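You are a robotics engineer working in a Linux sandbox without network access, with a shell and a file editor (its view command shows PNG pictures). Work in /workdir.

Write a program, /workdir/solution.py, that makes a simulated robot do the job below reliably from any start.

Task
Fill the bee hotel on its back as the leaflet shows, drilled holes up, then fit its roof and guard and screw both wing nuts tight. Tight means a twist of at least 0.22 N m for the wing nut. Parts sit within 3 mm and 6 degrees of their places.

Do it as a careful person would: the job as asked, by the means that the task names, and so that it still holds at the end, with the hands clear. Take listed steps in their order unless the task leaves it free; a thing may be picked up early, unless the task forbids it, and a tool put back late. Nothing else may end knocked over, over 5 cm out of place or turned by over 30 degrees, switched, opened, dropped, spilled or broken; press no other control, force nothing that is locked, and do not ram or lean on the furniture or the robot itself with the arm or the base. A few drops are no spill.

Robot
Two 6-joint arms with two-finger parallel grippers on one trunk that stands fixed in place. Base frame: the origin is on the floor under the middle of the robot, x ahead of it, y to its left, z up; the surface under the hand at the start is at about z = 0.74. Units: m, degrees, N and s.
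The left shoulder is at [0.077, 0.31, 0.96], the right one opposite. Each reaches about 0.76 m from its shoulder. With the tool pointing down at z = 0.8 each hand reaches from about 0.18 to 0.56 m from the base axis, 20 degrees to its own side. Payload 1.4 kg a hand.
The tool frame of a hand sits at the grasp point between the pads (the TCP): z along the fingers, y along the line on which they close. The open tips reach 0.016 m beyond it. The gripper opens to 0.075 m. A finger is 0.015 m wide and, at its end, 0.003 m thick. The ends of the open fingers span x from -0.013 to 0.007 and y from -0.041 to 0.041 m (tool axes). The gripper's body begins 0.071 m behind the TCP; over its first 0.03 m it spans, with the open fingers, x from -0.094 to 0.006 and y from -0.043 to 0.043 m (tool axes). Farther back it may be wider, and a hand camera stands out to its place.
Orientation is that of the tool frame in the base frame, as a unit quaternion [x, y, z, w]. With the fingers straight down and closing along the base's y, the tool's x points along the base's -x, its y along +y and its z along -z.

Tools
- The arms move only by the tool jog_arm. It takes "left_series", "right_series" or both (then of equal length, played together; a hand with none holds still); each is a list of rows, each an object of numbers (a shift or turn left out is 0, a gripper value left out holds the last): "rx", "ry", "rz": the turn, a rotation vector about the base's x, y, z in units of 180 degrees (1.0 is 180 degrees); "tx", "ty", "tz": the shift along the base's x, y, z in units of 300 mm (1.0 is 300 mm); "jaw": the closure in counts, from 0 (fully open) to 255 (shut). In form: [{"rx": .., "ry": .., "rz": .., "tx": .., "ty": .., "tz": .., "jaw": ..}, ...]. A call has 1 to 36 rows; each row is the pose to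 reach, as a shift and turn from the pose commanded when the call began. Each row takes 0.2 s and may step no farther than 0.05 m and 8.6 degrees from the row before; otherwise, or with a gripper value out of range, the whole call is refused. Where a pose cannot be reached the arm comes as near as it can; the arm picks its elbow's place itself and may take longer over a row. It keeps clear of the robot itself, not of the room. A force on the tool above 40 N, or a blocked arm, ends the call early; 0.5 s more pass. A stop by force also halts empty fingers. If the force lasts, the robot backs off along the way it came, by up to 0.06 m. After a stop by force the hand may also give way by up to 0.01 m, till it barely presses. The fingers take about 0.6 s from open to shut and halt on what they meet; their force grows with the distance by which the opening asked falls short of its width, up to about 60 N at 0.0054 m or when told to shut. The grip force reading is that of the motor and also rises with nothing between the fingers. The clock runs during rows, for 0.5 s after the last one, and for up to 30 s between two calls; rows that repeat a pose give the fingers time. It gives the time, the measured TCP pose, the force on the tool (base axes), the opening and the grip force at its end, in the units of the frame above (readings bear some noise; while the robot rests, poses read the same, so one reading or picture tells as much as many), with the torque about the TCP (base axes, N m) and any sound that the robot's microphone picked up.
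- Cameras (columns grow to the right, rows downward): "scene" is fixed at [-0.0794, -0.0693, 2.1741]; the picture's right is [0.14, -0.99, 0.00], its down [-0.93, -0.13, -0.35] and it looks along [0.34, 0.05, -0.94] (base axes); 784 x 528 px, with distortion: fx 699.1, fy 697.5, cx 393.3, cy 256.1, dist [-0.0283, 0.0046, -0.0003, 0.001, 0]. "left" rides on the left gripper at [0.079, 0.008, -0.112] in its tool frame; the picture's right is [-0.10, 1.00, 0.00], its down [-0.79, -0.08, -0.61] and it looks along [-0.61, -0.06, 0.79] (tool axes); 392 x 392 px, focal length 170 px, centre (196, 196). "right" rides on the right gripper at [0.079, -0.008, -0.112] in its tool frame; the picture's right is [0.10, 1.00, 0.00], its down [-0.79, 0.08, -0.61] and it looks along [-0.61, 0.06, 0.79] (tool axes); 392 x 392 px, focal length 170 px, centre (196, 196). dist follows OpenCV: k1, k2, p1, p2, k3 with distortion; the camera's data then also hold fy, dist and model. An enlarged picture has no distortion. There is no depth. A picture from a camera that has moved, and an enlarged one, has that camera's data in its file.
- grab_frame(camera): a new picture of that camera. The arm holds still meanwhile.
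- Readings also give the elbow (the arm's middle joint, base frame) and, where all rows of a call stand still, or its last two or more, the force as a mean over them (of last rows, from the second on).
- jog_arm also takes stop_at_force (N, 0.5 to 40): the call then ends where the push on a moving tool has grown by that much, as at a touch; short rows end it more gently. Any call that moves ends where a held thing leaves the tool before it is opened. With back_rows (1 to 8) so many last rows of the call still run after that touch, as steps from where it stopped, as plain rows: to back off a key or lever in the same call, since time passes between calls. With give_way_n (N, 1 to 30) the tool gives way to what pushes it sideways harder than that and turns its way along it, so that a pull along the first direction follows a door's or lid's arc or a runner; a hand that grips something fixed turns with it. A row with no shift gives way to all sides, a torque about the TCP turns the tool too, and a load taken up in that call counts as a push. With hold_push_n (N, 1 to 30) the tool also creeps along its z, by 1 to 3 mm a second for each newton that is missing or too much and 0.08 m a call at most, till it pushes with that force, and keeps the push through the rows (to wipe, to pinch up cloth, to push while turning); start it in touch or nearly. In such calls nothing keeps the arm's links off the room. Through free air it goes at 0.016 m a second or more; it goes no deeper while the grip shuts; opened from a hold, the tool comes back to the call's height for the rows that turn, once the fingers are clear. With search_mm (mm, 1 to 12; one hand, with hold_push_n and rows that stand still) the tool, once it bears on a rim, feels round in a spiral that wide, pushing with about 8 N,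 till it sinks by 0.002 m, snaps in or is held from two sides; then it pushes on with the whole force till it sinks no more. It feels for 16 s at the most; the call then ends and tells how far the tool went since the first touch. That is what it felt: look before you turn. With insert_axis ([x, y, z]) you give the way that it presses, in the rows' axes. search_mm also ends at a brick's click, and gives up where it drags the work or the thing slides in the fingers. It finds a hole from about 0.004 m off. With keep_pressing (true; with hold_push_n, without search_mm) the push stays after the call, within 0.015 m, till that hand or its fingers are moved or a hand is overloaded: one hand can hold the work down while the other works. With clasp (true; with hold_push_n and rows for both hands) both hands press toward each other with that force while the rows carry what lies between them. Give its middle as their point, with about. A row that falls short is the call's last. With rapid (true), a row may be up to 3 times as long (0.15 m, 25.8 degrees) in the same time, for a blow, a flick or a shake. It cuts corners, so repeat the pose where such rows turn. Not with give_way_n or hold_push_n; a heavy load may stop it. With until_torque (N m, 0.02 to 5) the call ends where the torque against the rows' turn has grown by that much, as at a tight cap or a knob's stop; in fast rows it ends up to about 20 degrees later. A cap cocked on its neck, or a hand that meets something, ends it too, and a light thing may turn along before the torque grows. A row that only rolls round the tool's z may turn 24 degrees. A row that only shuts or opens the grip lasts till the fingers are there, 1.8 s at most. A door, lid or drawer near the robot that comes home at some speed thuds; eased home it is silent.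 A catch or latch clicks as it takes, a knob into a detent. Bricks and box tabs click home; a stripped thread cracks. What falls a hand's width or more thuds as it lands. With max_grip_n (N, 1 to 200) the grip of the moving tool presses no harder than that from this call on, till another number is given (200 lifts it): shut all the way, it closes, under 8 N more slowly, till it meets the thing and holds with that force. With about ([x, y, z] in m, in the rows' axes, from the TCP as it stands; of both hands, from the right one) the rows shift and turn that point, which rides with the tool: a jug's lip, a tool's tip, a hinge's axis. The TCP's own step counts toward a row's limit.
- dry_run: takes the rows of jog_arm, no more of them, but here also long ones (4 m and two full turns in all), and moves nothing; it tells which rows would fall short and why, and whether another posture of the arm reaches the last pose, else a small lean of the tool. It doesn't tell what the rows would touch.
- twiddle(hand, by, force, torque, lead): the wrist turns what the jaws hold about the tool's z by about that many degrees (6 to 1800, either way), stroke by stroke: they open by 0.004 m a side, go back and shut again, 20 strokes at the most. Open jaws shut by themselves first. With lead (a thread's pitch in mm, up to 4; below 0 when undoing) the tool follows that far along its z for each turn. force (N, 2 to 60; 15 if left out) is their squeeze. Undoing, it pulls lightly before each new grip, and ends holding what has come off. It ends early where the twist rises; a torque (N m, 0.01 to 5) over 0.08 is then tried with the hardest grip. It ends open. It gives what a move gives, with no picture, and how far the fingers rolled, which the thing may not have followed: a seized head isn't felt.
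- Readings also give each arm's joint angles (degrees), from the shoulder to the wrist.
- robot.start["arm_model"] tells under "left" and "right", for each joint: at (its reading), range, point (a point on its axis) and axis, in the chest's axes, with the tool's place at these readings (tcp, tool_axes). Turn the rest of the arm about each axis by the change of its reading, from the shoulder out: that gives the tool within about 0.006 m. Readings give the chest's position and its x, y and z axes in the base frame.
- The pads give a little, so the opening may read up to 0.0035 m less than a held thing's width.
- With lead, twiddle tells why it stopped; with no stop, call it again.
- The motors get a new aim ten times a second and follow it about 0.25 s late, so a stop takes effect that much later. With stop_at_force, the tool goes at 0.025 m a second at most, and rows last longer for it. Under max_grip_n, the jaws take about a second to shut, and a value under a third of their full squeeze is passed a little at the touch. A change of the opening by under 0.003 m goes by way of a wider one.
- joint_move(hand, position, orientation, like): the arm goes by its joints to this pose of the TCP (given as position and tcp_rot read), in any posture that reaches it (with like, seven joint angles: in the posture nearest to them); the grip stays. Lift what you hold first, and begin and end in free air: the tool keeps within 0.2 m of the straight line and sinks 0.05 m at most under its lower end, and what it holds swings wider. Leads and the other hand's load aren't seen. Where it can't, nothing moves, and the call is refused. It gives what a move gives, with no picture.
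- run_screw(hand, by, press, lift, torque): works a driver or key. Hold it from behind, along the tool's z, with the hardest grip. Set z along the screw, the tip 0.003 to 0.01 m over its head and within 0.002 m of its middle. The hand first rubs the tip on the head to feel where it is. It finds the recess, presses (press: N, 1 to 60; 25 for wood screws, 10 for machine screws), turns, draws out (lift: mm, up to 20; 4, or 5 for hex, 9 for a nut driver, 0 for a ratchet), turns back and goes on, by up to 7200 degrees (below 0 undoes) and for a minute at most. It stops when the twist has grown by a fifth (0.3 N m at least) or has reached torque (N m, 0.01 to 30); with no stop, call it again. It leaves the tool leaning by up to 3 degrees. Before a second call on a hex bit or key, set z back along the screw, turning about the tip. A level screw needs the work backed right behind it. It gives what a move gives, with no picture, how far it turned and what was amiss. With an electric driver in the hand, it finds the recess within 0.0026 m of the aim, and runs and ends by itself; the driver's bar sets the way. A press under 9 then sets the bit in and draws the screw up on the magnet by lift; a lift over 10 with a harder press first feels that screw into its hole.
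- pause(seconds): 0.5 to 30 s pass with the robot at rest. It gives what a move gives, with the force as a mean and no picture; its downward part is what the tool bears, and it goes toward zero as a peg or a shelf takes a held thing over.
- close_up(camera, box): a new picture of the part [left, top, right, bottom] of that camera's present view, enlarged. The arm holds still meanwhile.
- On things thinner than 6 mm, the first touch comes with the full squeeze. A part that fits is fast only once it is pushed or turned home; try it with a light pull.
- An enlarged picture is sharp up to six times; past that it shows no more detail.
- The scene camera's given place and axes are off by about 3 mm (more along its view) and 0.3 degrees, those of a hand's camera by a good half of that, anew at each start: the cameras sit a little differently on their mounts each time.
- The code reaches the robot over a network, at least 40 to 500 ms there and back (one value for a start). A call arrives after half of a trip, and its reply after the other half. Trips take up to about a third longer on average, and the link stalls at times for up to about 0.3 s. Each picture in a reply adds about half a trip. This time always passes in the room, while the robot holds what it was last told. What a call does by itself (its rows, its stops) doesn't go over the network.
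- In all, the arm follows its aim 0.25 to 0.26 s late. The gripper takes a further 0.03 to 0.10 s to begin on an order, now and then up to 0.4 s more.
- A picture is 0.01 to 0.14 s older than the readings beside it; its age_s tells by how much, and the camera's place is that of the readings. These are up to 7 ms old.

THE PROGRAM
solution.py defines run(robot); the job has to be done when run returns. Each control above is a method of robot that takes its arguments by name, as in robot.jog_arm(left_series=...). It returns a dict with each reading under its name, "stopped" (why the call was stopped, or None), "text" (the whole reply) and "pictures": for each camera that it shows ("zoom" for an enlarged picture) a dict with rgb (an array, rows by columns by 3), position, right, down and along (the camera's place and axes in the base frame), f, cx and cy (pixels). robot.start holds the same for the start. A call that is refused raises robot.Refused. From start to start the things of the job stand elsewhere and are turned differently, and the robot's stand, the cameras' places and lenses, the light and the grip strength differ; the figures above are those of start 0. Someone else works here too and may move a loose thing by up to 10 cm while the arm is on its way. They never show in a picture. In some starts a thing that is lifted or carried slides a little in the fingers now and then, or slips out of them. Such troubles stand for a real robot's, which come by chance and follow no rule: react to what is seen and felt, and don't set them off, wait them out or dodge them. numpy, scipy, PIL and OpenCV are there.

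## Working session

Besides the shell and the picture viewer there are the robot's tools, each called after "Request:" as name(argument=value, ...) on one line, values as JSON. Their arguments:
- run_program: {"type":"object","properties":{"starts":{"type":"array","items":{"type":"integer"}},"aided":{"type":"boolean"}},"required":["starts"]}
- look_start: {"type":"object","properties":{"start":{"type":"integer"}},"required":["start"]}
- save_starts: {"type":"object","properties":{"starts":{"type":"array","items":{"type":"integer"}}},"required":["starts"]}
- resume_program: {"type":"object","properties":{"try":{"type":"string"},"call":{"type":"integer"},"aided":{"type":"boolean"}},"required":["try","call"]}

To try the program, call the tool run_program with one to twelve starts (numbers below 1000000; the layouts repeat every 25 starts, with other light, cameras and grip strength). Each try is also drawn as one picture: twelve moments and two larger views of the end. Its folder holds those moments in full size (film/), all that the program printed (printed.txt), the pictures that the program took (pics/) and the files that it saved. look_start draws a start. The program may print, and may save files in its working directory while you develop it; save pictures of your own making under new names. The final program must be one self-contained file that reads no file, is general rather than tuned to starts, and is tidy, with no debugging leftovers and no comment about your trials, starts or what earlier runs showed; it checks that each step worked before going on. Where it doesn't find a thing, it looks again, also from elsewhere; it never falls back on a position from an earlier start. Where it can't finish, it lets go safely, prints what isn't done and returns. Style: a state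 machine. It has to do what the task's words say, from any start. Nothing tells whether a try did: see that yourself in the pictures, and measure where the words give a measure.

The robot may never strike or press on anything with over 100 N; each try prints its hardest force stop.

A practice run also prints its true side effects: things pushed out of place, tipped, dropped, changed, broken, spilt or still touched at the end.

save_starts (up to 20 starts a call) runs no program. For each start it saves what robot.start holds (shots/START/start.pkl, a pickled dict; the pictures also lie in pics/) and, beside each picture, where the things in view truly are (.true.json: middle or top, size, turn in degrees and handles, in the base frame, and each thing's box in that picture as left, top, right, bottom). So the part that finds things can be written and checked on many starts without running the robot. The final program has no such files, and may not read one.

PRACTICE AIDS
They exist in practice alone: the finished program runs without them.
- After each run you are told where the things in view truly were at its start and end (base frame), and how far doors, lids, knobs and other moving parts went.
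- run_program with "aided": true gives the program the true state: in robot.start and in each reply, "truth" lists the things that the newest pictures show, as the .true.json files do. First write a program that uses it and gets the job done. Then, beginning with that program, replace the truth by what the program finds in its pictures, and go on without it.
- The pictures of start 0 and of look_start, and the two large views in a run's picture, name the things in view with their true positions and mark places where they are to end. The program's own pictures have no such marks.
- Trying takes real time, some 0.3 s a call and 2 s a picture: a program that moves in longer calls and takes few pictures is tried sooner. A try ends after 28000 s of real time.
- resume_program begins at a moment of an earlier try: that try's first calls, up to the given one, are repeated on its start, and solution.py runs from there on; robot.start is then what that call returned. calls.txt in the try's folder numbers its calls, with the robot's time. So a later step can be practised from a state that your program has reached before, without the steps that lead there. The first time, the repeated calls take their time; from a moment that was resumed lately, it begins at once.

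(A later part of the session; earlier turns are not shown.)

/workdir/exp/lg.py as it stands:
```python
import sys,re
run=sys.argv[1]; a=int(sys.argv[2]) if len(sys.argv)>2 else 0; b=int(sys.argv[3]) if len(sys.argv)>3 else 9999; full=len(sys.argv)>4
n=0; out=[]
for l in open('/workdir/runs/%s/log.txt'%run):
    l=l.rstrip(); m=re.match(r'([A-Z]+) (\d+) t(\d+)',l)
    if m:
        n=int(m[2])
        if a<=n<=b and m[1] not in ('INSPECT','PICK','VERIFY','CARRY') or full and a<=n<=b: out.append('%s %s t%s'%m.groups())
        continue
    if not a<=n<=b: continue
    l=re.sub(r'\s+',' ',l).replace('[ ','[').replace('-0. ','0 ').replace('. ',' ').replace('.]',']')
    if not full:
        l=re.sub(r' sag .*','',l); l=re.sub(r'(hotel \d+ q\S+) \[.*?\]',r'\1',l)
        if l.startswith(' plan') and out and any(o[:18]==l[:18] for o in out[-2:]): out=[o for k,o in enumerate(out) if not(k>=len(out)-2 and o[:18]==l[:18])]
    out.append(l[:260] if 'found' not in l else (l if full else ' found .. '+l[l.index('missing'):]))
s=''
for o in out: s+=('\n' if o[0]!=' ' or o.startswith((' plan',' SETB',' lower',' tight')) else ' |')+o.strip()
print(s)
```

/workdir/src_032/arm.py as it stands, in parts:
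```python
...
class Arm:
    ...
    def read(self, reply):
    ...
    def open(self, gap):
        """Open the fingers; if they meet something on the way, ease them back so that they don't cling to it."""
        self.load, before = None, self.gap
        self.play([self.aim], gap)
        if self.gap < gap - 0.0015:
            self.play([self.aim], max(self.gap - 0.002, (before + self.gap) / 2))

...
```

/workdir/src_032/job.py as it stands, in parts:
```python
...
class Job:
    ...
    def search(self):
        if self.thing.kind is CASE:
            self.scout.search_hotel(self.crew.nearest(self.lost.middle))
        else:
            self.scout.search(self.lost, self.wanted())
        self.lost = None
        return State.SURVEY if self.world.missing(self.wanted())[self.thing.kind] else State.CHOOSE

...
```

```bash
cd /workdir; python exp/aim.py 032_start40 left 28 60 | tail -3; python exp/lg.py 032_start104 380 800 full | cut -c1-420 | grep -v "^INSPECT\|^PICK\|^CHOOSE" | head -70
```

```text
CARRY 381 t774 |side q0.90 [0.4 1.9 -1 0.5 0.3 0 ] across 0.41 |hotel 383 q0.90 [1.2 1.4 -0.4 -0.1 -0.7 0.1] both q0.82 [1.1 0.2 -3.3 -0.4 -0.2 0 ] SLID foot [2.3 -1.2 99.9] |hotel 389 q0.86 [0.1 -0.2 -0.2 0 -0.1 0 ] load q0.83 [0.2 0 -0.4 0.1 0 0 ] foot [-0.1 -1 72.8]
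lower 394 goal 16 ok (-0.0 -0.2 52) (-0.3 -0.5 32) (0.1 0.1 19) (0.2 0.2 17)
VERIFY 397 t808 |hotel 399 q0.84 [-0.2 0.1 0.3 0 0 0 ] |part 400 q0.95 [-0.2 -0.4 0 -0.3 0.2 0 ]
plan l nesting tube (0.431 0.309 0.776) yaw 0 tilt 0 r0.37 lean 15 skew 0 gap 46 -> place lean 16 cost 2.9 0.5s
plan l nesting tube (0.432 0.309 0.776) yaw -0 tilt 0 r0.37 lean 15 skew 0 gap 46 -> place lean 16 cost 2.9 0.3s
CARRY 410 t832 |side q0.90 [-0.6 -0.3 -3.8 0 -0.3 0 ] across 0.79 |hotel 412 q0.89 [0.7 1 1.4 0.3 0.6 0.1] both q0.79 [-0.5 0 0.4 -0.2 0.2 0.1] SLID foot [4.1 -2.3 89 ] |hotel 418 q0.90 [-1.2 -1.2 0.2 -0.1 0 -0.3] load q0.84 [-0.1 0 0.3 0 0.1 0 ] foot [0.9 0.9 70.2]
lower 422 goal 19 ok (-1.0 -0.5 50) (-1.4 -0.9 29) (-1.8 -1.3 23)
VERIFY 425 t861 |hotel 427 q0.89 [0.1 0.1 -0.2 0.1 0.1 0.1] |part 428 q0.17 [0.4 0.3 9.6 0.6 -0.2 0 ] |hotel 430 q0.81 [0.2 1.1 -1.4 -0.1 -0.1 0 ] |part 431 q0.21 [-0.3 -1.1 14.3 -0.9 0.4 0 ] |hotel 433 q0.83 [1.7 -1.5 1 -0.2 -0.3 0.6] |part 434 q0.33 [0.1 0.1 15.7 0.3 0.2 0 ]
SEARCH 434 t872 |found missing {'nesting tube': 1} 1s |found missing {'nesting tube': 1} 1s |found missing {'nesting tube': 1} 1s |found missing {'nesting tube': 1} 1s |found missing {'nesting tube': 1} 1s
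SURVEY 461 t940 |again 550 q0.84 66 [-0.9 1.5 -0.2 0.3 0.1 -0.4] |found tray(0.472 0.343 t0 q0.53), leaflet(0.758 -0.406 t0 q0.61), board(0.458 -0.255 t0 q0.59), guard(0.385 -0.236 t1 q0.91), roof(0.575 -0.365 t1 q0.85), tube(0.712 0.329 t0 q0.97), block(0.373 0.439 t0 q0.94), block(0.327 0.330 t0 q0.93), tube(0.494 0.145 t90 q0.92), tube(0.274 0.163 t90 q0.86), nut(0.444 -0.424 t90 q0.85), log(0.604 0.168 t11 q0.74)
plan l nesting tube (0.712 0.329 0.769) yaw -0 tilt 0 r0.65 lean 50 skew 0 gap 46 -> spot (0.39 0.22) yaw -15 tilt 0 lean 50 cost 13.1 14.5s
plan l nesting tube (0.708 0.329 0.769) yaw -0 tilt 1 r0.65 lean 50 skew 0 gap 46 -> spot (0.39 0.22) yaw -15 tilt 0 lean 50 cost 13.1 0.2s
CARRY 580 t1177 |hotel 433 q0.83 [1.7 -1.5 1 -0.2 -0.3 0.6] load q0.78 [0 -0.4 -0.5 0.1 0.1 -0.2]
plan l nesting tube (0.452 0.264 0.777) yaw 0 tilt 0 r0.39 lean 15 skew 0 gap 46 -> place lean 15 cost 2.8 1.3s
plan l nesting tube (0.452 0.265 0.777) yaw -0 tilt 0 r0.39 lean 15 skew 0 gap 46 -> place lean 15 cost 2.8 0.2s
CARRY 597 t1213 |side q0.83 [-1.5 -0.4 -4.1 0 -0.1 -0.1] across 0.81 |hotel 599 q0.77 [0.7 0.3 0.3 0 0.2 0.1] both q0.76 [1.4 -0.1 4 -0.1 0.9 0 ] SLID foot [2.2 -3.7 88.6] |hotel 605 q0.79 [-1.8 -1.2 0.5 -0.2 0.2 -0.5] load q0.83 [0 0 0.1 -0.1 0.1 0 ] foot [0.6 0.8 72.5]
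lower 620 goal 19 STUCK (0.2 -0.8 53) (5.3 4.3 40) w(1.7 -0.5 36) (5.5 3.8 33) w(4.3 4.4 33) (5.3 5.5 32) w(5.5 5.2 33) (5.5 5.2 32) w(5.4 4.7 33) (6.5 5.8 32) w(5.3 4.8 34) (6.3 6.0 32) (0.2 0.9 71)
SETBACK 620 Setback the nesting tube did not go in
RECOVER 620 t1289
CARRY 622 t1292 |side q0.82 [-0.9 0.2 -4.2 0 -0.1 0.1] across 0.71 |hotel 624 q0.76 [1.2 0.5 -0.4 0.2 -0.2 0.3] both q0.78 [3 0.4 -1.5 -0.4 3 0.1] foot [-4.2 -2.4 91 ] |hotel 630 q0.80 [-0.7 -0.3 -0.1 0 0 -0.1] load q0.89 [-0.1 0 0.3 0 0.1 0 ] foot [0.2 -0.6 71.1]
lower 644 goal 16 STUCK (-0.3 -0.3 51) (2.3 3.0 35) (4.5 5.0 34) w(4.0 4.2 34) (6.5 6.0 32) w(5.4 5.3 34) (6.0 5.7 33) w(5.4 4.7 33) (6.7 4.9 33) w(5.1 4.8 34) (5.3 5.4 33) (-0.1 -0.3 70)
SETBACK 644 Setback the nesting tube did not go in
RECOVER 644 t1359
CARRY 646 t1362 |side q0.84 [-1.3 -0.1 -3.9 0.2 0 0.3] across 0.42 |hotel 648 q0.79 [1.2 0.5 0.3 -0.2 -0.1 -0.2] both q0.71 [2.9 -0.3 -3.3 0.4 3.7 -0.1] SLID foot [-5 -0.7 92.9] |hotel 654 q0.78 [-1.1 -0.7 -0.6 -0.1 0 0 ] load q0.76 [0 0 0.2 0 0.1 0 ] foot [-0.8 -1.3 71.2]
CARRY 655 t1379 |side q0.84 [-1.2 0.1 -3.1 0.3 -0.1 0.2] across 0.42 |hotel 657 q0.79 [0.9 0.7 0 0 0.1 0 ] both q0.73 [0 0 -0.1 0.1 -0.1 0 ] foot [0.6 -1.2 93 ] |hotel 663 q0.80 [-0.1 0.5 -0.1 0.1 0 0 ] load q0.88 [-0.7 -0.1 2.9 -0.1 -0.7 0 ] SLID foot [1.2 -0.7 69.5] |side q0.80 [-1 -0.4 -3.4 0.2 -0.3 0.2] across 0.41 |both q0.77 [-0.6 0 2.3 -0.1 -1 0 ] SLID foot [0.9 -0.6 70 ]
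lower 681 goal 16 STUCK (-0.9 0.8 53) (1.8 3.7 35) (2.6 4.4 35) w(2.7 4.8 35) (3.5 4.8 34) w(3.9 3.8 35) (5.4 4.0 34) w(4.7 3.8 34) (5.1 4.5 34) w(4.5 3.7 35) (5.1 3.9 34) (-0.2 0.6 71)
SETBACK 681 Setback the nesting tube did not go in
RECOVER 681 t1458
CARRY 683 t1460 |side q0.79 [1 -1.4 -3.9 -0.2 -0.5 0 ] across 0.83 |hotel 685 q0.81 [-0.6 -0.7 0.5 0.3 0.1 0.2] both q0.87 [2.3 -0.6 -0.9 0.5 2.9 -0.2] SLID foot [0 -1.7 90.9] |hotel 691 q0.81 [0.6 0.3 0.1 -0.1 -0.1 0.1] load q0.91 [-0.1 0 0.3 0 0.2 0 ] foot [-0.6 -0.6 68 ]
lower 705 goal 16 STUCK (0.5 0.5 55) (2.3 2.1 35) (4.8 4.8 32) w(3.0 3.8 33) (4.9 5.0 32) w(4.5 4.0 34) (5.0 4.8 32) w(4.0 2.8 34) (6.1 5.5 32) w(4.6 4.2 33) (5.5 5.5 32) (1.0 0.8 72)
SETBACK 705 Setback the nesting tube did not go in
RECOVER 705 t1533
CARRY 707 t1535 |load q0.93 [1.2 0.4 -0.5 -0.4 1.5 0.2]
plan l nesting tube (0.439 0.313 0.777) yaw 0 tilt 0 r0.38 lean 10 skew 0 gap 46 -> place lean 10 cost 3.7 0.7s
plan l nesting tube (0.438 0.313 0.777) yaw -0 tilt 0 r0.38 lean 10 skew 0 gap 46 -> place lean 10 cost 3.7 0.3s
CARRY 724 t1570 |side q0.80 [-1.8 -0.3 -3.6 0.5 0 0.3] across 0.70 |hotel 726 q0.79 [0.8 -0.1 0.1 -0.2 0 -0.5] both q0.84 [-1.4 0.3 1.2 -0.5 0.3 -0.1] SLID foot [0.7 -0.4 89.2] |hotel 732 q0.78 [0.2 0 0.1 0 -0.1 0 ] load q0.85 [0 0.1 0 0 -0.1 0 ] foot [-2.3 -2.7 70.4] |hotel 735 q0.78 [0.2 -0.1 -0.1 0 -0.1 0.1] load q0.84 [0 0 0 0 0 -0] foot [-1 -0.9 73.1]
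lower 749 goal 19 STUCK (-0.9 -0.3 53) (1.0 1.9 36) (2.9 3.6 34) w(4.3 2.5 34) (3.7 4.4 34) w(5.1 2.6 34) (3.7 4.3 33) w(6.1 1.9 34) (5.4 3.1 33) w(5.1 2.8 34) (3.4 4.7 33) (0.9 -0.0 72)
SETBACK 749 Setback the nesting tube did not go in
RECOVER 749 t1646
CARRY 751 t1648 |side q0.80 [-1.9 1.1 -3 0.4 -0.5 0 ] across 0.23 |hotel 754 q0.84 [-0.3 -1.9 -1.1 -0.1 0.6 0.3] both q0.80 [-0.5 -0.3 -0.2 0.3 -0.6 0.1] foot [-3.8 1.1 92.1] |hotel 760 q0.86 [-0.1 -0.7 0.4 0 -0.2 -0.1] load q0.83 [-0.1 0 0 0.1 0 0 ] foot [-1.1 1.8 71.6] |hotel 763 q0.86 [0.3 0.5 0.3 0.1 0 0 ] load q0.84 [-0.1 0 0.1 0 0 0 ] foot [-0.9 1.5 70 ]
lower 777 goal 16 STUCK (-1.8 -0.7 51) (0.3 1.1 35) (4.4 1.2 32) w(3.3 1.5 33) (4.9 1.5 32) w(4.4 1.3 33) (4.9 0.9 32) w(3.3 1.4 33) (5.2 1.0 32) w(3.3 1.7 32) (5.3 1.1 32) (0.8 -0.3 73)
SETBACK 777 Setback the nesting tube did not go in
RECOVER 777 t1727
CARRY 779 t1730 |load q0.90 [-0.7 0.1 0.1 -0.1 -0.6 0 ]
plan l nesting tube (0.320 0.551 0.769) yaw 75 tilt 0 r0.36 lean 15 skew 0 gap 46 -> place lean 15 cost 4.8 0.8s
plan l nesting tube (0.321 0.552 0.769) yaw 75 tilt 1 r0.36 lean 15 skew 0 gap 46 -> place lean 15 cost 4.8 0.3s
CARRY 796 t1768 |side q0.83 [-1.1 0 -4.5 0.2 -0.3 0.2] across 0.81 |hotel 798 q0.77 [-1.1 2.6 0.5 0.1 -0.1 0 ] both q0.74 [0.9 -0.4 -0.7 0.3 0.3 -0.1] SLID foot [3.3 -2.3 91.5] |hotel 804 q0.77 [-1.5 -1.1 0 -0.1 -0.2 -0.2] load q0.77 [-0.1 0 0.3 -0.1 0.1 0 ] foot [-1.3 0 70.6] |hotel 807 q0.77 [1.4 1.5 -0.1 -0.1 0.1 0.3] load q0.77 [-0.1 0 0.3 -0.1 0.2 0 ] foot [0.6 -1.3 73.3]
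lower 821 goal 19 STUCK (-0.2 -1.0 52) (2.9 2.0 35) (4.6 3.8 33) w(5.6 2.5 34) (6.1 3.2 33) w(6.3 3.0 33) (7.6 3.9 32) w(7.2 3.4 33) (7.6 3.8 32) w(5.3 4.1 33) (5.4 4.3 33) (0.3 -1.1 70)
SETBACK 821 Setback the nesting tube did not go in
```

```bash
cd /workdir; cat > exp/t61.py <<'E'
import re,glob,sys
for run in sorted(glob.glob('runs/03[12]_start*/log.txt')):
    kind=None; L=open(run).read().split('\n'); out=[]
    for i,l in enumerate(L):
        m=re.match(r'\s+plan [lr] (\w+ \w+|\w+) ',l)
        if m: kind=m[1]
        if l.startswith('    lower') and kind in ('bamboo cane','nesting tube'):
            g=int(l.split()[3]); tr=re.findall(r'(w?)\(\S+ \S+ (\S+)\)',l)
            q=next((re.search(r'q(\S+)',x)[1] for x in L[i:i+6] if 'part' in x),'-')
            out.append('%s%d:%s%s'%(kind[0],g,','.join(w+h for w,h in tr[1:]),'' if q!='-' and float(q)>.5 else '!!'))
    if run not in ('runs/032_start40/log.txt','runs/032_start104/log.txt'): print(run[5:-8],' '.join(out)[:330])
E
python exp/t61.py
```

```text
031_start12 b16:31,20,13 b16:31,20,13 b19:33,21,18 b16:w55,53,32,22,15 b19:31,20,17 b19:31,21,17 n19:31,20,17 n16:31,21,14 n19:31,19,16 n16:31,21,13
031_start13 
031_start14 b16:31,18,12 b19:30,20,16 b19:29,18,15 b19:30,19,15 b19:30,19,16 b19:29,19,17 n19:30,23,23,w17,18,13 n19:31,18,17 n19:30,19,16 n16:31,20,14
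031_start15 b16:30,18,10 b19:27,15,14 b19:26,16,13 b16:25,15,9 b19:31,20,16 b19:28,16,14 n16:30,18,11 n19:28,17,15 n19:29,20,11!! n16:54,w56,56,54,w55,56,54,w55,54,69!! n19:54,w55,56,53,w54,53,w53,52,72!! n19:47,w48,44,w46,42,w44,37,75!! n19:53,w54,54,w55,53,w54,53,70!! n19:55,w56,56,54,w55,50,w52,46,w46,40,w40,36,w37,33,w33,28,w26,25,w22,2
031_start16 b16:31,19,13 b16:30,18,12 b19:30,21,14 b19:31,19,15 b19:31,20,16 b19:30,19,15 n19:32,19,15 n16:31,19,13 n16:31,17,12 n16:29,18,13
031_start17 b16:30,19,14 b19:32,20,18 b19:30,21,16 b16:33,19,13 b19:30,18,16 b19:30,19,16 n19:32,21,20 n19:30,20,17 n19:33,21,18 n16:32,19,13
031_start18 b16:32,20,13 b16:30,19,12 b16:30,18,12 b19:30,18,15 b16:31,22,14 b19:30,19,15 n19:31,20,15 n19:31,18,16 n16:33,21,13 n16:30,18,12
031_start19 b16:28,15,11 b16:28,17,11 b19:27,15,15 b19:32,20,17 b16:30,21,12 b16:29,18,11 n19:30,16,16 n16:29,19,12 n19:29,16,15 n16:28,17,10
031_start20 
031_start21 b19:28,18,15 b16:29,18,12 b19:31,19,16 b16:29,18,12 b16:31,22,13 b19:25,18,15 n19:31,19,16 n16:31,19,12 n16:29,19,11 n19:32,21,19
031_start22 b19:29,15,14 b16:28,16,14 b19:28,19,13 b16:28,16,10 b19:27,16,15 b19:27,15,14 n19:31,17,14 n19:28,19,15 n16:29,16,10 n16:28,16,12
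031_start23 b16:32,20,13 b16:31,20,12 b16:30,19,13 b16:29,18,12 b19:31,19,15 b19:31,20,16 n19:31,20,17 n16:31,20,13 n16:32,21,13 n16:30,19,10
032_start100 b16:31,19,16 b16:32,24,w20,18,17 b19:29,21 b19:31,20 b16:30,19,17 b19:30,24,w20,19 n19:30,19 n19:30,22 n16:32,20,19 n16:31,21,20
032_start101 b16:32,19,18 b19:30,19 b19:30,19 b16:30,21,19 b16:30,18,18 b19:28,21 n19:31,19 n19:30,18 n19:31,21 n16:31,19,17
032_start102 b16:30,20,17 b19:30,19 b19:29,24,w20,17 b16:31,20,17 b16:30,19,16 b19:30,20 n19:29,20 n19:30,19 n19:29,16 n16:31,20,17
032_start103 b16:31,22,19 b16:30,18,16 b19:30,18 b19:30,17 b19:30,24,w20,20 b19:31,20 n19:31,21 n16:30,20,18 n19:31,19 n16:30,19,16
032_start105 b16:31,19,18 b16:31,18,17 b19:30,19 b19:31,24,w22,21 b16:30,19,18 b19:31,20 n16:32,18,17 n19:29,19 n16:30,18,17 n19:30,19
032_start107 b16:29,17,16 b16:31,22,17 b19:30,20 b19:30,19 b19:29,18 b19:31,20 n19:32,20 n19:33,19 n16:32,19,17 n16:30,18,18
032_start108 
032_start38 b16:31,21,19 b16:31,19,17 b19:32,21!! b16:30,17,17 b16:31,20,17 b19:30,19 n19:31,18 n16:30,19,19 n16:31,18,16 n16:29,20,16
032_start42 b16:31,19,18 b19:30,19 b19:30,19 b19:30,18 b16:31,21,18 b19:31,20 n19:30,22 n19:32,23,w20,17 n19:29,18 n16:31,20,17
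032_start45 b16:32,20,17 b16:30,20,17 b19:32,20 b16:30,23,18 b16:32,21,18 b19:30,19 n19:30,19 n16:31,21,18 n19:32,21 n16:30,21,17
```

```bash
cd /workdir; cat exp/ov.py; ls runs/032_start104/ov | sed -n '1,400p' | awk -F_ '$1>=425 && $1<=462' | tr '\n' ' '; python exp/ov.py 032_start104 330 3 427_hotel 428_part 430_hotel 431_part 433_hotel 434_part
```

```text
import sys,glob,cv2,numpy as np
run=sys.argv[1]; size=int(sys.argv[2]); cols=int(sys.argv[3]); ims=[]
for a in sys.argv[4:]:
    r=run
    if ':' in a: r,a=a.split(':')
    n,_,tag=a.partition('_')
    for f in sorted(glob.glob('/workdir/runs/%s/ov/%04d_%s*.jpg'%(r,int(n),tag))):
        im=cv2.imread(f); k=size/max(im.shape[:2]); im=cv2.resize(im,None,fx=k,fy=k,interpolation=cv2.INTER_AREA); cv2.putText(im,f.split('/')[-1][:-4],(3,14),0,.5,(0,255,255),1); ims.append(im)
h=max(i.shape[0] for i in ims); w=max(i.shape[1] for i in ims); W=np.zeros((h*((len(ims)+cols-1)//cols),w*min(cols,len(ims)),3),np.uint8)
for k,i in enumerate(ims): W[k//cols*h:k//cols*h+i.shape[0],k%cols*w:k%cols*w+i.shape[1]]=i
cv2.imwrite('/workdir/v/a.png',W)
0427_hotel.jpg 0428_part.jpg 0430_hotel.jpg 0431_part.jpg 0433_hotel.jpg 0434_part.jpg 0442_plan.jpg 0449_plan.jpg 0455_plan.jpg 0461_plan.jpg 
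```

```bash
cd /workdir; cat src/find.py src/fit.py
```

```text
from plan import *

FIELD = (vec(0.17, -0.74), vec(0.87, 0.74))
LEVEL_STEP = TRAY - TABLE
VIEW_SLACK = 0.0015


class Thing(Body):
    """One of the things on the table, where it was last seen. A fitted part has its seat in the case's frame."""

    def __init__(self, kind, T, quality=1.0):
        super().__init__(kind.shape, T)
        self.kind, self.quality, self.seat = kind, quality, None

    @property
    def support(self):
        """The height at which a piece of the hotel rests."""
        return TABLE if self.seat is None else TABLE + self.seat[2, 3]

    @property
    def tilted(self):
        return self.T[2, 2] < math.cos(math.radians(2.5))


@functools.lru_cache(None)
def outline(kind, posture):
    """What shows from above at a posture's level, from the middle: its sides (points and directions) and its faces."""
    R, _, level = kind.postures[posture]
    T = kind.resting(R, 0, 0, 0)
    eye = apply(inv(T), 50 * Z)
    points, tangents = kind.shape.edges(eye)
    keep = (kind.shape.entry(eye, points, -0.0003) >= 1) & (np.abs(tangents @ R[2]) < 0.5)
    points, tangents = apply(T, points[keep]), tangents[keep] @ R.T
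    keep = np.abs(points[:, 2] - level) < 0.0095
    points, angles = points[keep], np.degrees(np.arctan2(tangents[keep, 1], tangents[keep, 0]))
    lengthwise = np.abs(wrap(angles, 180)) < 45
    sides = [lengthwise, ~lengthwise]
    if kind.shape.radius < 0.05:
        sides = [side & (way * points[:, 1 - k] > 0) for k, side in enumerate(sides) for way in (-1, 1)]
    steps = np.linspace(-kind.shape.radius, kind.shape.radius, 45)
    grid = np.stack([*(a.ravel() for a in np.meshgrid(steps, steps)), np.full(len(steps) ** 2, max(level - 0.004, 0.001))], 1)
    grid = grid[(Body(kind.shape, T).distance(grid) < 0) & (np.linalg.norm(grid[:, None] - points, axis=2).min(1) < 0.02)]
    return [(some(points[side], 80), some(angles[side], 80)) for side in sides if side.any()], some(grid, 40)


def best_views(views, body, others, count):
    """The sharpest pictures of a body, each from a place of its own."""
    probes = apply(body.T, some(body.shape.points, 20))
    ranked = []
    for view in views:
        sight = body.middle - view.eye
        uv = view.project(probes)
        inside = ((uv > 0) & (uv < view.size)).all(1).mean()
        if inside > 0.2:
            ranked.append((inside ** 3 * math.sqrt(view.f) * -sight[2] / norm(sight) ** 3, view))
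    ranked = sorted(ranked, key=lambda entry: -entry[0])[:4 * count]
    ranked = sorted(((worth * view.shows(probes, others).mean() ** 2, view) for worth, view in ranked), key=lambda entry: -entry[0])
    chosen = []
    for worth, view in ranked:
        if worth > 0.2 / count * ranked[0][0] and all(norm(view.eye - other.eye) > 0.02 for other in chosen):
            chosen.append(view)
    return chosen[:count]


def overlap(a, b, depth=0.003):
    """Whether two bodies take the same room."""
    apart = norm(a.middle - b.middle)
    if apart > a.shape.radius + b.shape.radius:
        return False
    if a.shape is b.shape and apart < 1.5 * a.shape.half.min():
        return True
    return any(other.distance(np.vstack([apply(one.T, one.shape.points), one.middle])).min() < -depth
               for one, other in ((a, b), (b, a)))


def leanings(kind, T):
    """Poses near T in which a filling is propped up on something."""
    body = Body(kind.shape, T)
    if kind in DRILLED:
        top = vec(*body.middle[:2], body.corners[:, 2].max())
        return [turned(T, turn(turn(Z, way) @ X, 13), top) for way in range(0, 360, 60)]
    if kind in PIPES and abs(T[2, 2]) < 0.5:
        return [kind.resting(turn(cross(T[:3, 2], Z), pitch) @ T[:3, :3], *body.middle[:2], TABLE)
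                for pitch in (-42, -22, 22, 42)]
    return []


def has_room(thing, others):
    return not any(overlap(thing, other) for other in others if other.kind not in GROUND)


def tint_seen(views, thing, others):
    """How far the thing's surface shows the tint of its kind; glints count little."""
    shares = []
    for view in views:
        points = apply(thing.T, visible_edges(view, thing, others)[0])
        if len(points) > 4:
            u, v = np.clip(view.project(thing.middle + 0.75 * (points - thing.middle)), 0, view.size - 1).astype(int).T
            weights = np.where(view.tone[v, u].min(1) > 0.76, 0.3, 1.0)
            shares.append(np.average(tint_share(view.tone[v, u], thing.kind.tint), weights=weights))
    return (np.mean(shares) + max(shares)) / 2 if shares else 0.0


class Finder:
    """Finds things in a set of pictures: outlines laid on plans suggest places, edge fits confirm them."""

    def __init__(self, views, low=FIELD[0], high=FIELD[1], cell=0.0015):
        self.views, self.low, self.high, self.cell, self.plans = views, low, high, cell, {}

    def plan(self, z):
        step = round((z - TABLE - 0.002) / LEVEL_STEP)
        if step not in self.plans:
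            self.plans[step] = Plan(self.views, TABLE + 0.002 + step * LEVEL_STEP, self.low, self.high, self.cell)
        return self.plans[step]

    def open_ground(self, plan, kind, support, known):
        """1 where the thing's middle may be when it rests at this height, else 0."""
        ground = np.ones(plan.x.shape, np.float32)
        inside = -ground
        for case in (thing for thing in known if thing.kind is CASE and support > TRAY):
            plan.blank(ground, case)
            return 1 - ground
        for thing in known:
            if thing.kind is CASE and kind is BENCH:
                ground[plan.y < thing.middle[1] + CASE.shape.half[1]] = 0
            if thing.kind not in GROUND:
                plan.blank(ground, thing)
                continue
            x, y = (np.float32(a * plan.x[:, :1] + c) + np.float32(b * plan.y[:1]) for a, b, _, c in inv(thing.T)[:2])
            inside = np.maximum(inside, np.minimum(TRAY_HALF[0] - np.abs(x), TRAY_HALF[1] - np.abs(y)))
            if thing.kind is BENCH:
                front, left = {LEAFLET: (0.2, 0.1), BOARD: (TABLE_FRONT + 0.17, -0.45)}.get(kind, (TABLE_FRONT, TABLE_LEFT))
                ground[(x < front - 0.005) | (y > left - 0.02) | (y < TABLE_RIGHT + 0.02)] = 0
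        return ground * (inside > -0.6 * kind.shape.radius if support == TRAY else inside < 0.3 * kind.shape.radius)

    def suggestions(self, kind, known, count, supports=(TABLE, TRAY)):
        """For each posture the poses at which the outline is met best, on all its sides."""
        found = []
        for posture, (R, yaws, level) in enumerate(kind.postures):
            sides, faces = outline(kind, posture)
            here = []
            for support in supports if kind.shape.radius < 0.15 else (TABLE,):
                plan = self.plan(support + level)
                along = functools.lru_cache(None)(plan.along)
                tint = None if kind.tint is None else plan.tinted(kind.tint)
                best, which = np.full(plan.x.shape, -1, np.float32), np.zeros(plan.x.shape, np.float32)
                for yaw in yaws:
                    spin = turn(Z, yaw).T
                    scores = [plan.mean_over([along(round((a + yaw) / 12) * 12 % 180) for a in angles], points @ spin)
                              for points, angles in sides]
                    score = (sum(scores) / len(scores) + functools.reduce(np.minimum, scores)) / 2
                    if tint is not None:
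                        score += 0.5 * plan.mean_over([tint] * len(faces), faces @ spin)
                    which[score > best] = yaw
                    best = np.maximum(best, score)
                best *= self.open_ground(plan, kind, support, known)
                here += [(score, kind.resting(turn(Z, which[at]) @ R, *plan.place(at)[:2], support))
                         for score, at in peaks(best, max(0.008, 0.07 * kind.shape.radius) / self.cell, count) if score > 0]
            found += sorted(here, key=lambda entry: -entry[0])[:count]
        return found

    def confirm(self, kind, T, known, thorough=False):
        """The thing as the sharpest pictures show it near this pose: flat on what is under it, or else tilted.

        Being thorough means trying a nut at every turn, and a filling leaning every way."""
        guess = Body(kind.shape, T)
        solid = [thing for thing in known if thing.kind not in GROUND]
        fixed = kind in (BENCH, BOARD, LEAFLET)
        views = best_views(self.views, guess, solid, 8 if fixed else 4)
        if not views:
            return Thing(kind, T, 0.0)
        reach = min(0.008, 0.2 * kind.shape.radius)
        top = vec(*guess.middle[:2], guess.corners[:, 2].max())

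        def fitted(start, up, tilt):
            prior = spread(0.008, up, tilt, 8, pivot=top - T[:3, 3])
            fit = fit_edges(views, kind.shape, start, prior, reach, solid, slack=VIEW_SLACK)
            return fit_edges(views, kind.shape, start, prior, reach, solid, fit.T, VIEW_SLACK) if fit.quality > 0.4 else fit

        spins = range(0, 180 if T[2, 2] > 0.9 else 360, 20) if thorough and kind is NUT else [0]
        best = max((fitted(turned(T, turn(Z, spin), top), 0.0007, 0.3) for spin in spins), key=lambda fit: fit.quality)
        if not fixed and best.quality > 0.3 - 0.1 * thorough and len(views) > 1:
            starts = [best.T] + (leanings(kind, best.T) if thorough else [])
            tilted = max((fitted(start, 0.004, 6) for start in starts), key=lambda fit: fit.quality)
            if tilted.quality > best.quality + 0.06:
                best = tilted
        thing = Thing(kind, best.T, best.quality * min(1.0, best.seen / 0.5) - 0.12 * (len(views) == 1))
        if kind.tint is not None and kind.shape.radius < 0.05:
            thing.quality += 0.6 * (min(tint_seen(views, thing, solid), 0.8) - 0.7)
        return thing

    def sole(self, kind, known, count=5):
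        """The best match for a large thing of which there is just one."""
        found = [(score, self.confirm(kind, T, known)) for score, T in self.suggestions(kind, known, count)]
        return max(found, key=lambda entry: entry[0] + entry[1].quality, default=(0, None))[1]

    def again(self, thing, known, hotel=()):
        """The best match for a thing that was seen near here before. A piece of the hotel takes the others along."""
        def confirmed(T, thorough):
            riders = [Thing(part.kind, T @ inv(thing.T) @ part.T) for part in hotel if part is not thing]
            return self.confirm(thing.kind, T, known + riders, thorough)

        found = [confirmed(thing.T, False)]
        if found[0].quality < 0.72:
            for _, T in self.suggestions(thing.kind, known, 3, (thing.support,) if hotel else (TABLE, TRAY)):
                reversed_ = hotel and T[:3, 0] @ thing.T[:3, 0] < 0
                found.append(confirmed(T @ pose(turn(Z, 180)) if reversed_ else T, True))
        return max(found, key=lambda match: match.quality)

    def small(self, wanted, known, supports=(TABLE, TRAY)):
        """Up to the wanted number of each kind. Clear matches come first and then hide the doubtful ones."""
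        found = []
        for least, more in ((0.74, 3), (0.64, 6), (0.54, 10))[:3 if TABLE in supports else 2]:
            candidates = []
            for kind, count in wanted.items():
                missing = count - sum(thing.kind is kind for thing in found)
                tried = []
                suggested = self.suggestions(kind, known + found, 2 * missing + more, supports) if missing else ()
                for _, T in sorted(suggested, key=lambda entry: -entry[0]):
                    guess = Body(kind.shape, T)
                    if not any(norm((guess.middle - other.middle)[:2]) < 0.005 and T[2, 2] == other.T[2, 2]
                               and abs(T[2, 3] - other.T[2, 3]) < 0.012 for other in tried):
                        tried.append(guess)
                        candidates.append(self.confirm(kind, T, known + found, more > 3 and len(tried) <= missing + 3))
            for thing in sorted(candidates, key=lambda thing: -thing.quality):
                if (thing.quality > least and sum(other.kind is thing.kind for other in found) < wanted[thing.kind]
                        and has_room(thing, known + found)):
                    found.append(thing)
        return found

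    def specks(self, known):
        """Places on the table where something shows besides the known things, the plainest first."""
        plan = Plan(self.views, TRAY + 0.002, self.low, self.high, self.cell, [thing for thing in known if thing.kind not in GROUND])
        ground = np.maximum(*(self.open_ground(plan, NUT, support, known) for support in (TABLE, TRAY)))
        return [plan.place(at) + 0.007 * Z for score, at in peaks(plan.detail() * ground, 0.04 / self.cell, 40) if score > 0.35]
from cam import *

EDGE_SHARING = 4


def spread(across, up, tilt, spin, axes=np.eye(3), pivot=np.zeros(3)):
    """How well a pose is known beforehand, as an information matrix.

    The figures are metres and degrees along the given axes, and hold for the point at `pivot` from its origin."""
    sigma = np.concatenate([np.broadcast_to(across, 2), [up], np.radians([*np.broadcast_to(tilt, 2), spin])])
    frame = np.kron(np.eye(2), axes)
    frame[3:, :3] = np.cross(pivot, axes.T).T
    return frame @ np.diag(sigma ** -2.0) @ frame.T


class Fit(Body):
    """A shape laid on its edges in pictures: `quality` is the share of them that were met, `seen` the share in view."""

    def __init__(self, shape, T, quality=0.0, seen=0.0, information=None):
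        super().__init__(shape, T)
        self.quality, self.seen, self.information = quality, seen, information


def visible_edges(view, body, others):
    """The body's edge points and directions that the picture can show, and their share of all that face the eye."""
    eye = body.local(view.eye)
    points, tangents = body.shape.edges(eye)
    facing = body.shape.entry(eye, points, -0.0003) >= 1
    sight = (points - eye) / np.linalg.norm(points - eye, axis=1)[:, None]
    facing &= np.abs((sight * tangents).sum(1)) < 0.97
    points, tangents = points[facing], tangents[facing]
    world = apply(body.T, points)
    shown = view.shows(world, others)
    return points[shown], tangents[shown], float(shown.mean())


def edge_peaks(view, uv, normals, reach):
    """Along each normal: the offsets of the sharp edges within reach, and how much each one counts."""
    steps = np.arange(-reach - 3, reach + 3.01, 0.5, dtype=np.float32)
    along = np.stack([normals[:, 1], -normals[:, 0]], 1)
    grid = (uv[:, None] + normals[:, None] * steps[None, :, None]).astype(np.float32)
    slopes = []
    for k in (-1.3, 1.3):
        line = cv2.remap(view.tone, grid + (k * along[:, None]).astype(np.float32), None, cv2.INTER_LINEAR,
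                         borderMode=cv2.BORDER_REPLICATE)
        slopes.append(line[:, 2:] - line[:, :-2])
    slope = np.sqrt(np.maximum((slopes[0] * slopes[1]).sum(2), 0))
    before, here, after = slope[:, 3:-5], slope[:, 4:-4], slope[:, 5:-3]
    sharp = np.maximum(here - 0.6 * np.minimum(slope[:, :-8], slope[:, 8:]), 0) * ((here >= after) & (here > before))
    offsets = steps[5:-5] + 0.25 * np.clip((before - after) / np.minimum(before - 2 * here + after, -1e-9), -1, 1)
    best = np.argsort(-sharp, axis=1)[:, :4]
    sharp = np.take_along_axis(sharp, best, 1)
    return np.take_along_axis(offsets, best, 1), sharp ** 2 / (sharp ** 2 + 0.014 ** 2) * (1 + np.minimum(sharp, 0.1) * 3)


def fit_edges(views, shape, guess, prior, reach, others=(), start=None, slack=0.0):
    """Move the shape from its guessed pose, by up to about `reach` metres, onto the edges in the pictures.

    `slack` is the distance, or for each picture one, by which it may be off to the side."""
    T, asides = guess if start is None else start, np.zeros(2 * len(views))
    belief = np.eye(6 + len(asides))
    belief[:6, :6] = prior
    for stage in (1.0, 0.5, 0.0):
        rows, offsets, weights, widths, seen = [], [], [], [], 0.0
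        for k, (view, loose) in enumerate(zip(views, np.broadcast_to(slack, len(views)))):
            points, tangents, share = visible_edges(view, Body(shape, T), others)
            seen = max(seen, share)
            if len(points) < 4:
                continue
            world = apply(T, points)
            uv, normals, pull = view.across(world, tangents @ T[:3, :3].T)
            scale = np.median(np.linalg.norm(pull, axis=1))
            finest = math.hypot(0.75, 0.25 * loose * scale)
            pixels = float(np.clip(stage * reach * scale, 3 * finest, 24))
            found = edge_peaks(view, uv + loose * scale * asides[2 * k:2 * k + 2], normals, round(pixels))
            own = np.zeros((len(uv), len(asides)))
            own[:, 2 * k:2 * k + 2] = loose * scale * normals
            rows.append(np.hstack([pull, np.cross(world - T[:3, 3], pull), own]))
            offsets.append(found[0])
            weights.append(found[1])
            widths.append(np.tile([pixels, finest], (len(uv), 1)))
        if not rows:
            return Fit(shape, T)
        rows, offsets, weights, widths = (np.concatenate(a) for a in (rows, offsets, weights, widths))
        step, back = np.zeros(len(belief)), np.append(difference(guess, T), -asides)
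        for narrow in (0.6, 0.45, 0.3, 0.22, 0.15):
            sigma = np.maximum(widths[:, 0] * narrow, widths[:, 1])
            votes = weights * np.exp(-0.5 * ((offsets - (rows @ step)[:, None]) / sigma[:, None]) ** 2)
            total = votes.sum(1)
            trust = total / (total + 0.25) / sigma ** 2 / EDGE_SHARING
            information = rows.T @ (rows * trust[:, None])
            target = (votes * offsets).sum(1) / (total + 1e-9)
            step = np.linalg.solve(information + belief, rows.T @ (trust * target) + belief @ back)
        T, asides = nudged(T, step[:6]), asides + step[6:]
    return Fit(shape, T, float(np.minimum(votes.max(1), 1).mean()), seen, information[:6, :6])


def sweep(view, body, others, reach):
    """The body's pose after the level shift, within reach, that lays its edges best on the picture's."""
    points, tangents, _ = visible_edges(view, body, others)
    if len(points) < 8:
        return body.T
    world = apply(body.T, points)
    uv, normals, pull = view.across(world, tangents @ body.T[:3, :3].T)
    step = max(reach / 12, 1.2 / np.median(np.linalg.norm(pull, axis=1)))
    steps = np.arange(-int(reach / step), int(reach / step) + 1) * step
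    shifts = np.array([(x, y, 0) for x in steps for y in steps])
    grid = view.project(world + shifts[:, None]).astype(np.float32)
    soft = cv2.GaussianBlur(view.tone, (0, 0), 0.5 * step * np.median(np.linalg.norm(pull, axis=1)))
    dx, dy = (cv2.remap(cv2.Sobel(soft, cv2.CV_32F, *order, scale=0.25), grid, None, cv2.INTER_LINEAR)
              for order in ((1, 0), (0, 1)))
    across = ((dx * normals[:, :1] + dy * normals[:, 1:]) ** 2).sum(2)
    total = (dx * dx + dy * dy).sum(2)
    score = ((2 * across - total) / (total + 0.03 ** 2)).mean(1) - 0.03 * (shifts ** 2).sum(1) / reach ** 2
    return shifted(body.T, shifts[np.argmax(score)])
```

View /workdir/v/a.png

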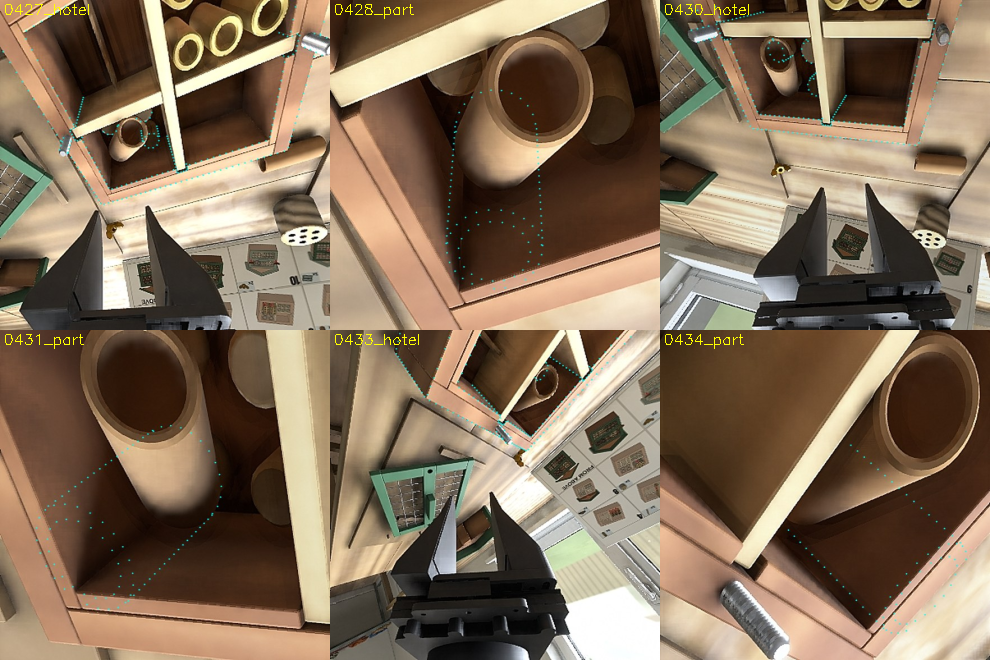

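```bash
cd /workdir; python exp/lg.py 032_start100 620 2000 full | cut -c1-420 | grep -v "^INSPECT\|^PICK" | head -40; ls runs/032_start100/ov | awk -F_ '$1>=655 && $1<=690' | tr '\n' ' '
```

```text
CARRY 623 t1136 |hotel 612 q0.77 [-0.8 -0.5 0.7 0.1 0.1 -0.2] load q0.88 [0.4 -0.3 -0.7 0 -1.8 0 ] SLID
CHOOSE 630 t1148
plan l birch log (0.455 0.324 0.777) yaw 0 tilt 0 r0.40 lean 15 skew 0 gap 72 -> place lean 15 cost 4.0 0.2s
plan l birch log (0.456 0.325 0.777) yaw 0 tilt 0 r0.40 lean 15 skew 0 gap 72 -> place lean 15 cost 4.0 0.2s
CARRY 640 t1167 |side q0.84 [-2 2.6 -5.7 0.2 0 0.5] across 0.81 |hotel 643 q0.92 [2.6 1.8 0.1 0.1 -0.1 0 ] both q0.76 [0.2 0.8 0.1 -1.1 -1.2 -0.3] SLID foot [2.3 0.7 92.9] |hotel 649 q0.89 [0.7 0.3 0 0 0 0.1] load q0.88 [-2.7 -0.6 4.9 0.3 0.8 0.1] SLID foot [2.5 -0.9 66.1] |side q0.86 [-2.8 2 -4.5 0.3 -0.1 0.1] across 0.80 |both q0.79 [-0.6 -0.7 1.7 0.6 0 0.2] SLID foot [1.4 -1.2 69.7] |hotel 656 q0.87 [-0.3 -0.2 -0.
lower 664 goal 19 ok (1.4 1.4 55) (1.8 0.5 30) (2.0 0.3 19)
VERIFY 667 t1219 |hotel 669 q0.87 [-0.8 -0.7 0.4 -0.1 -0.1 -0.2] |part 670 q0.43 [0.4 0 11.1 -0.8 -0.8 0 ] |hotel 672 q0.85 [-0.5 1.1 0.2 0.2 0.2 0.7] |part 673 q0.35 [-0.3 0.4 -2.9 -0.3 -1.2 0 ] |hotel 675 q0.86 [-0.7 -1.1 -1.7 -0.3 -0.3 -0.2] |part 676 q0.26 [-0.1 0.2 0.4 -0.8 -1.5 0 ]
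SEARCH 676 t1228 |found missing {'birch log': 1} 2s |found log(0.394 -0.105 t0 q0.92) missing {} 1s
CHOOSE 685 t1249
plan NONE
SURVEY 685 t1249 |again 774 q0.87 66 [0.2 1.4 -1.4 0.4 0.3 0 ] |found tray(0.473 0.239 t0 q0.60), leaflet(0.781 -0.068 t0 q0.85), board(0.460 -0.379 t1 q0.51), guard(0.356 -0.346 t2 q0.89), roof(0.566 -0.287 t0 q0.86), nut(0.439 -0.507 t0 q0.83) missing {'birch log': 1, 'wing nut': 1} 29s |found tray(0.473 0.239 t0 q0.60), leaflet(0.781 -0.068 t0 q0.85), board(0.460 -0.379 t1 q0.51), log(0.393 -0.106 t0 q0.93) missin
CHOOSE 781 t1391
plan NONE
SURVEY 781 t1391 |again 870 q0.85 66 [-1.1 -0.8 -0.6 -0.1 0 -0.1] |found tray(0.473 0.239 t0 q0.60), leaflet(0.781 -0.068 t0 q0.85), board(0.460 -0.379 t1 q0.51), guard(0.358 -0.346 t3 q0.90), roof(0.566 -0.286 t0 q0.88), nut(0.439 -0.506 t0 q0.85) missing {'birch log': 1, 'wing nut': 1} 30s |found tray(0.473 0.239 t0 q0.60), leaflet(0.781 -0.068 t0 q0.85), board(0.460 -0.379 t1 q0.51), log(0.393 -0.105 t0 q0.87) mis
CHOOSE 877 t1529
plan NONE
SURVEY 877 t1529 |again 966 q0.86 66 [0.2 0.9 -0.2 0.1 0.2 0.2] |found tray(0.473 0.239 t0 q0.60), leaflet(0.781 -0.068 t0 q0.85), board(0.460 -0.379 t1 q0.51), guard(0.356 -0.345 t2 q0.90), roof(0.566 -0.286 t0 q0.87), nut(0.439 -0.507 t0 q0.82), nut(0.732 -0.344 t1 q0.75) missing {'birch log': 1} 30s |found tray(0.473 0.239 t0 q0.60), leaflet(0.781 -0.068 t0 q0.85), board(0.460 -0.379 t1 q0.51), log(0.393 -0.105 t0
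CHOOSE 966 t1620
plan NONE
SURVEY 966 t1620 |again 1055 q0.87 66 [0.2 0 -0.2 0.1 -0.1 -0.1] |found tray(0.473 0.239 t0 q0.60), leaflet(0.781 -0.068 t0 q0.85), board(0.460 -0.379 t1 q0.51), guard(0.356 -0.345 t2 q0.89), roof(0.566 -0.287 t0 q0.86), nut(0.439 -0.507 t0 q0.85) missing {'birch log': 1, 'wing nut': 1} 30s |found tray(0.473 0.239 t0 q0.60), leaflet(0.781 -0.068 t0 q0.85), board(0.460 -0.379 t1 q0.51), log(0.392 -0.106 t0 q0.92) miss
CHOOSE 1061 t1774
plan NONE
SURVEY 1061 t1774
FINISH 1061 t1774
END 1063 t1791
0656_hotel.jpg 0657_load.jpg 0661_load.jpg 0661_side.jpg 0669_hotel.jpg 0670_part.jpg 0672_hotel.jpg 0673_part.jpg 0675_hotel.jpg 0676_part.jpg 0685_plan.jpg 
```

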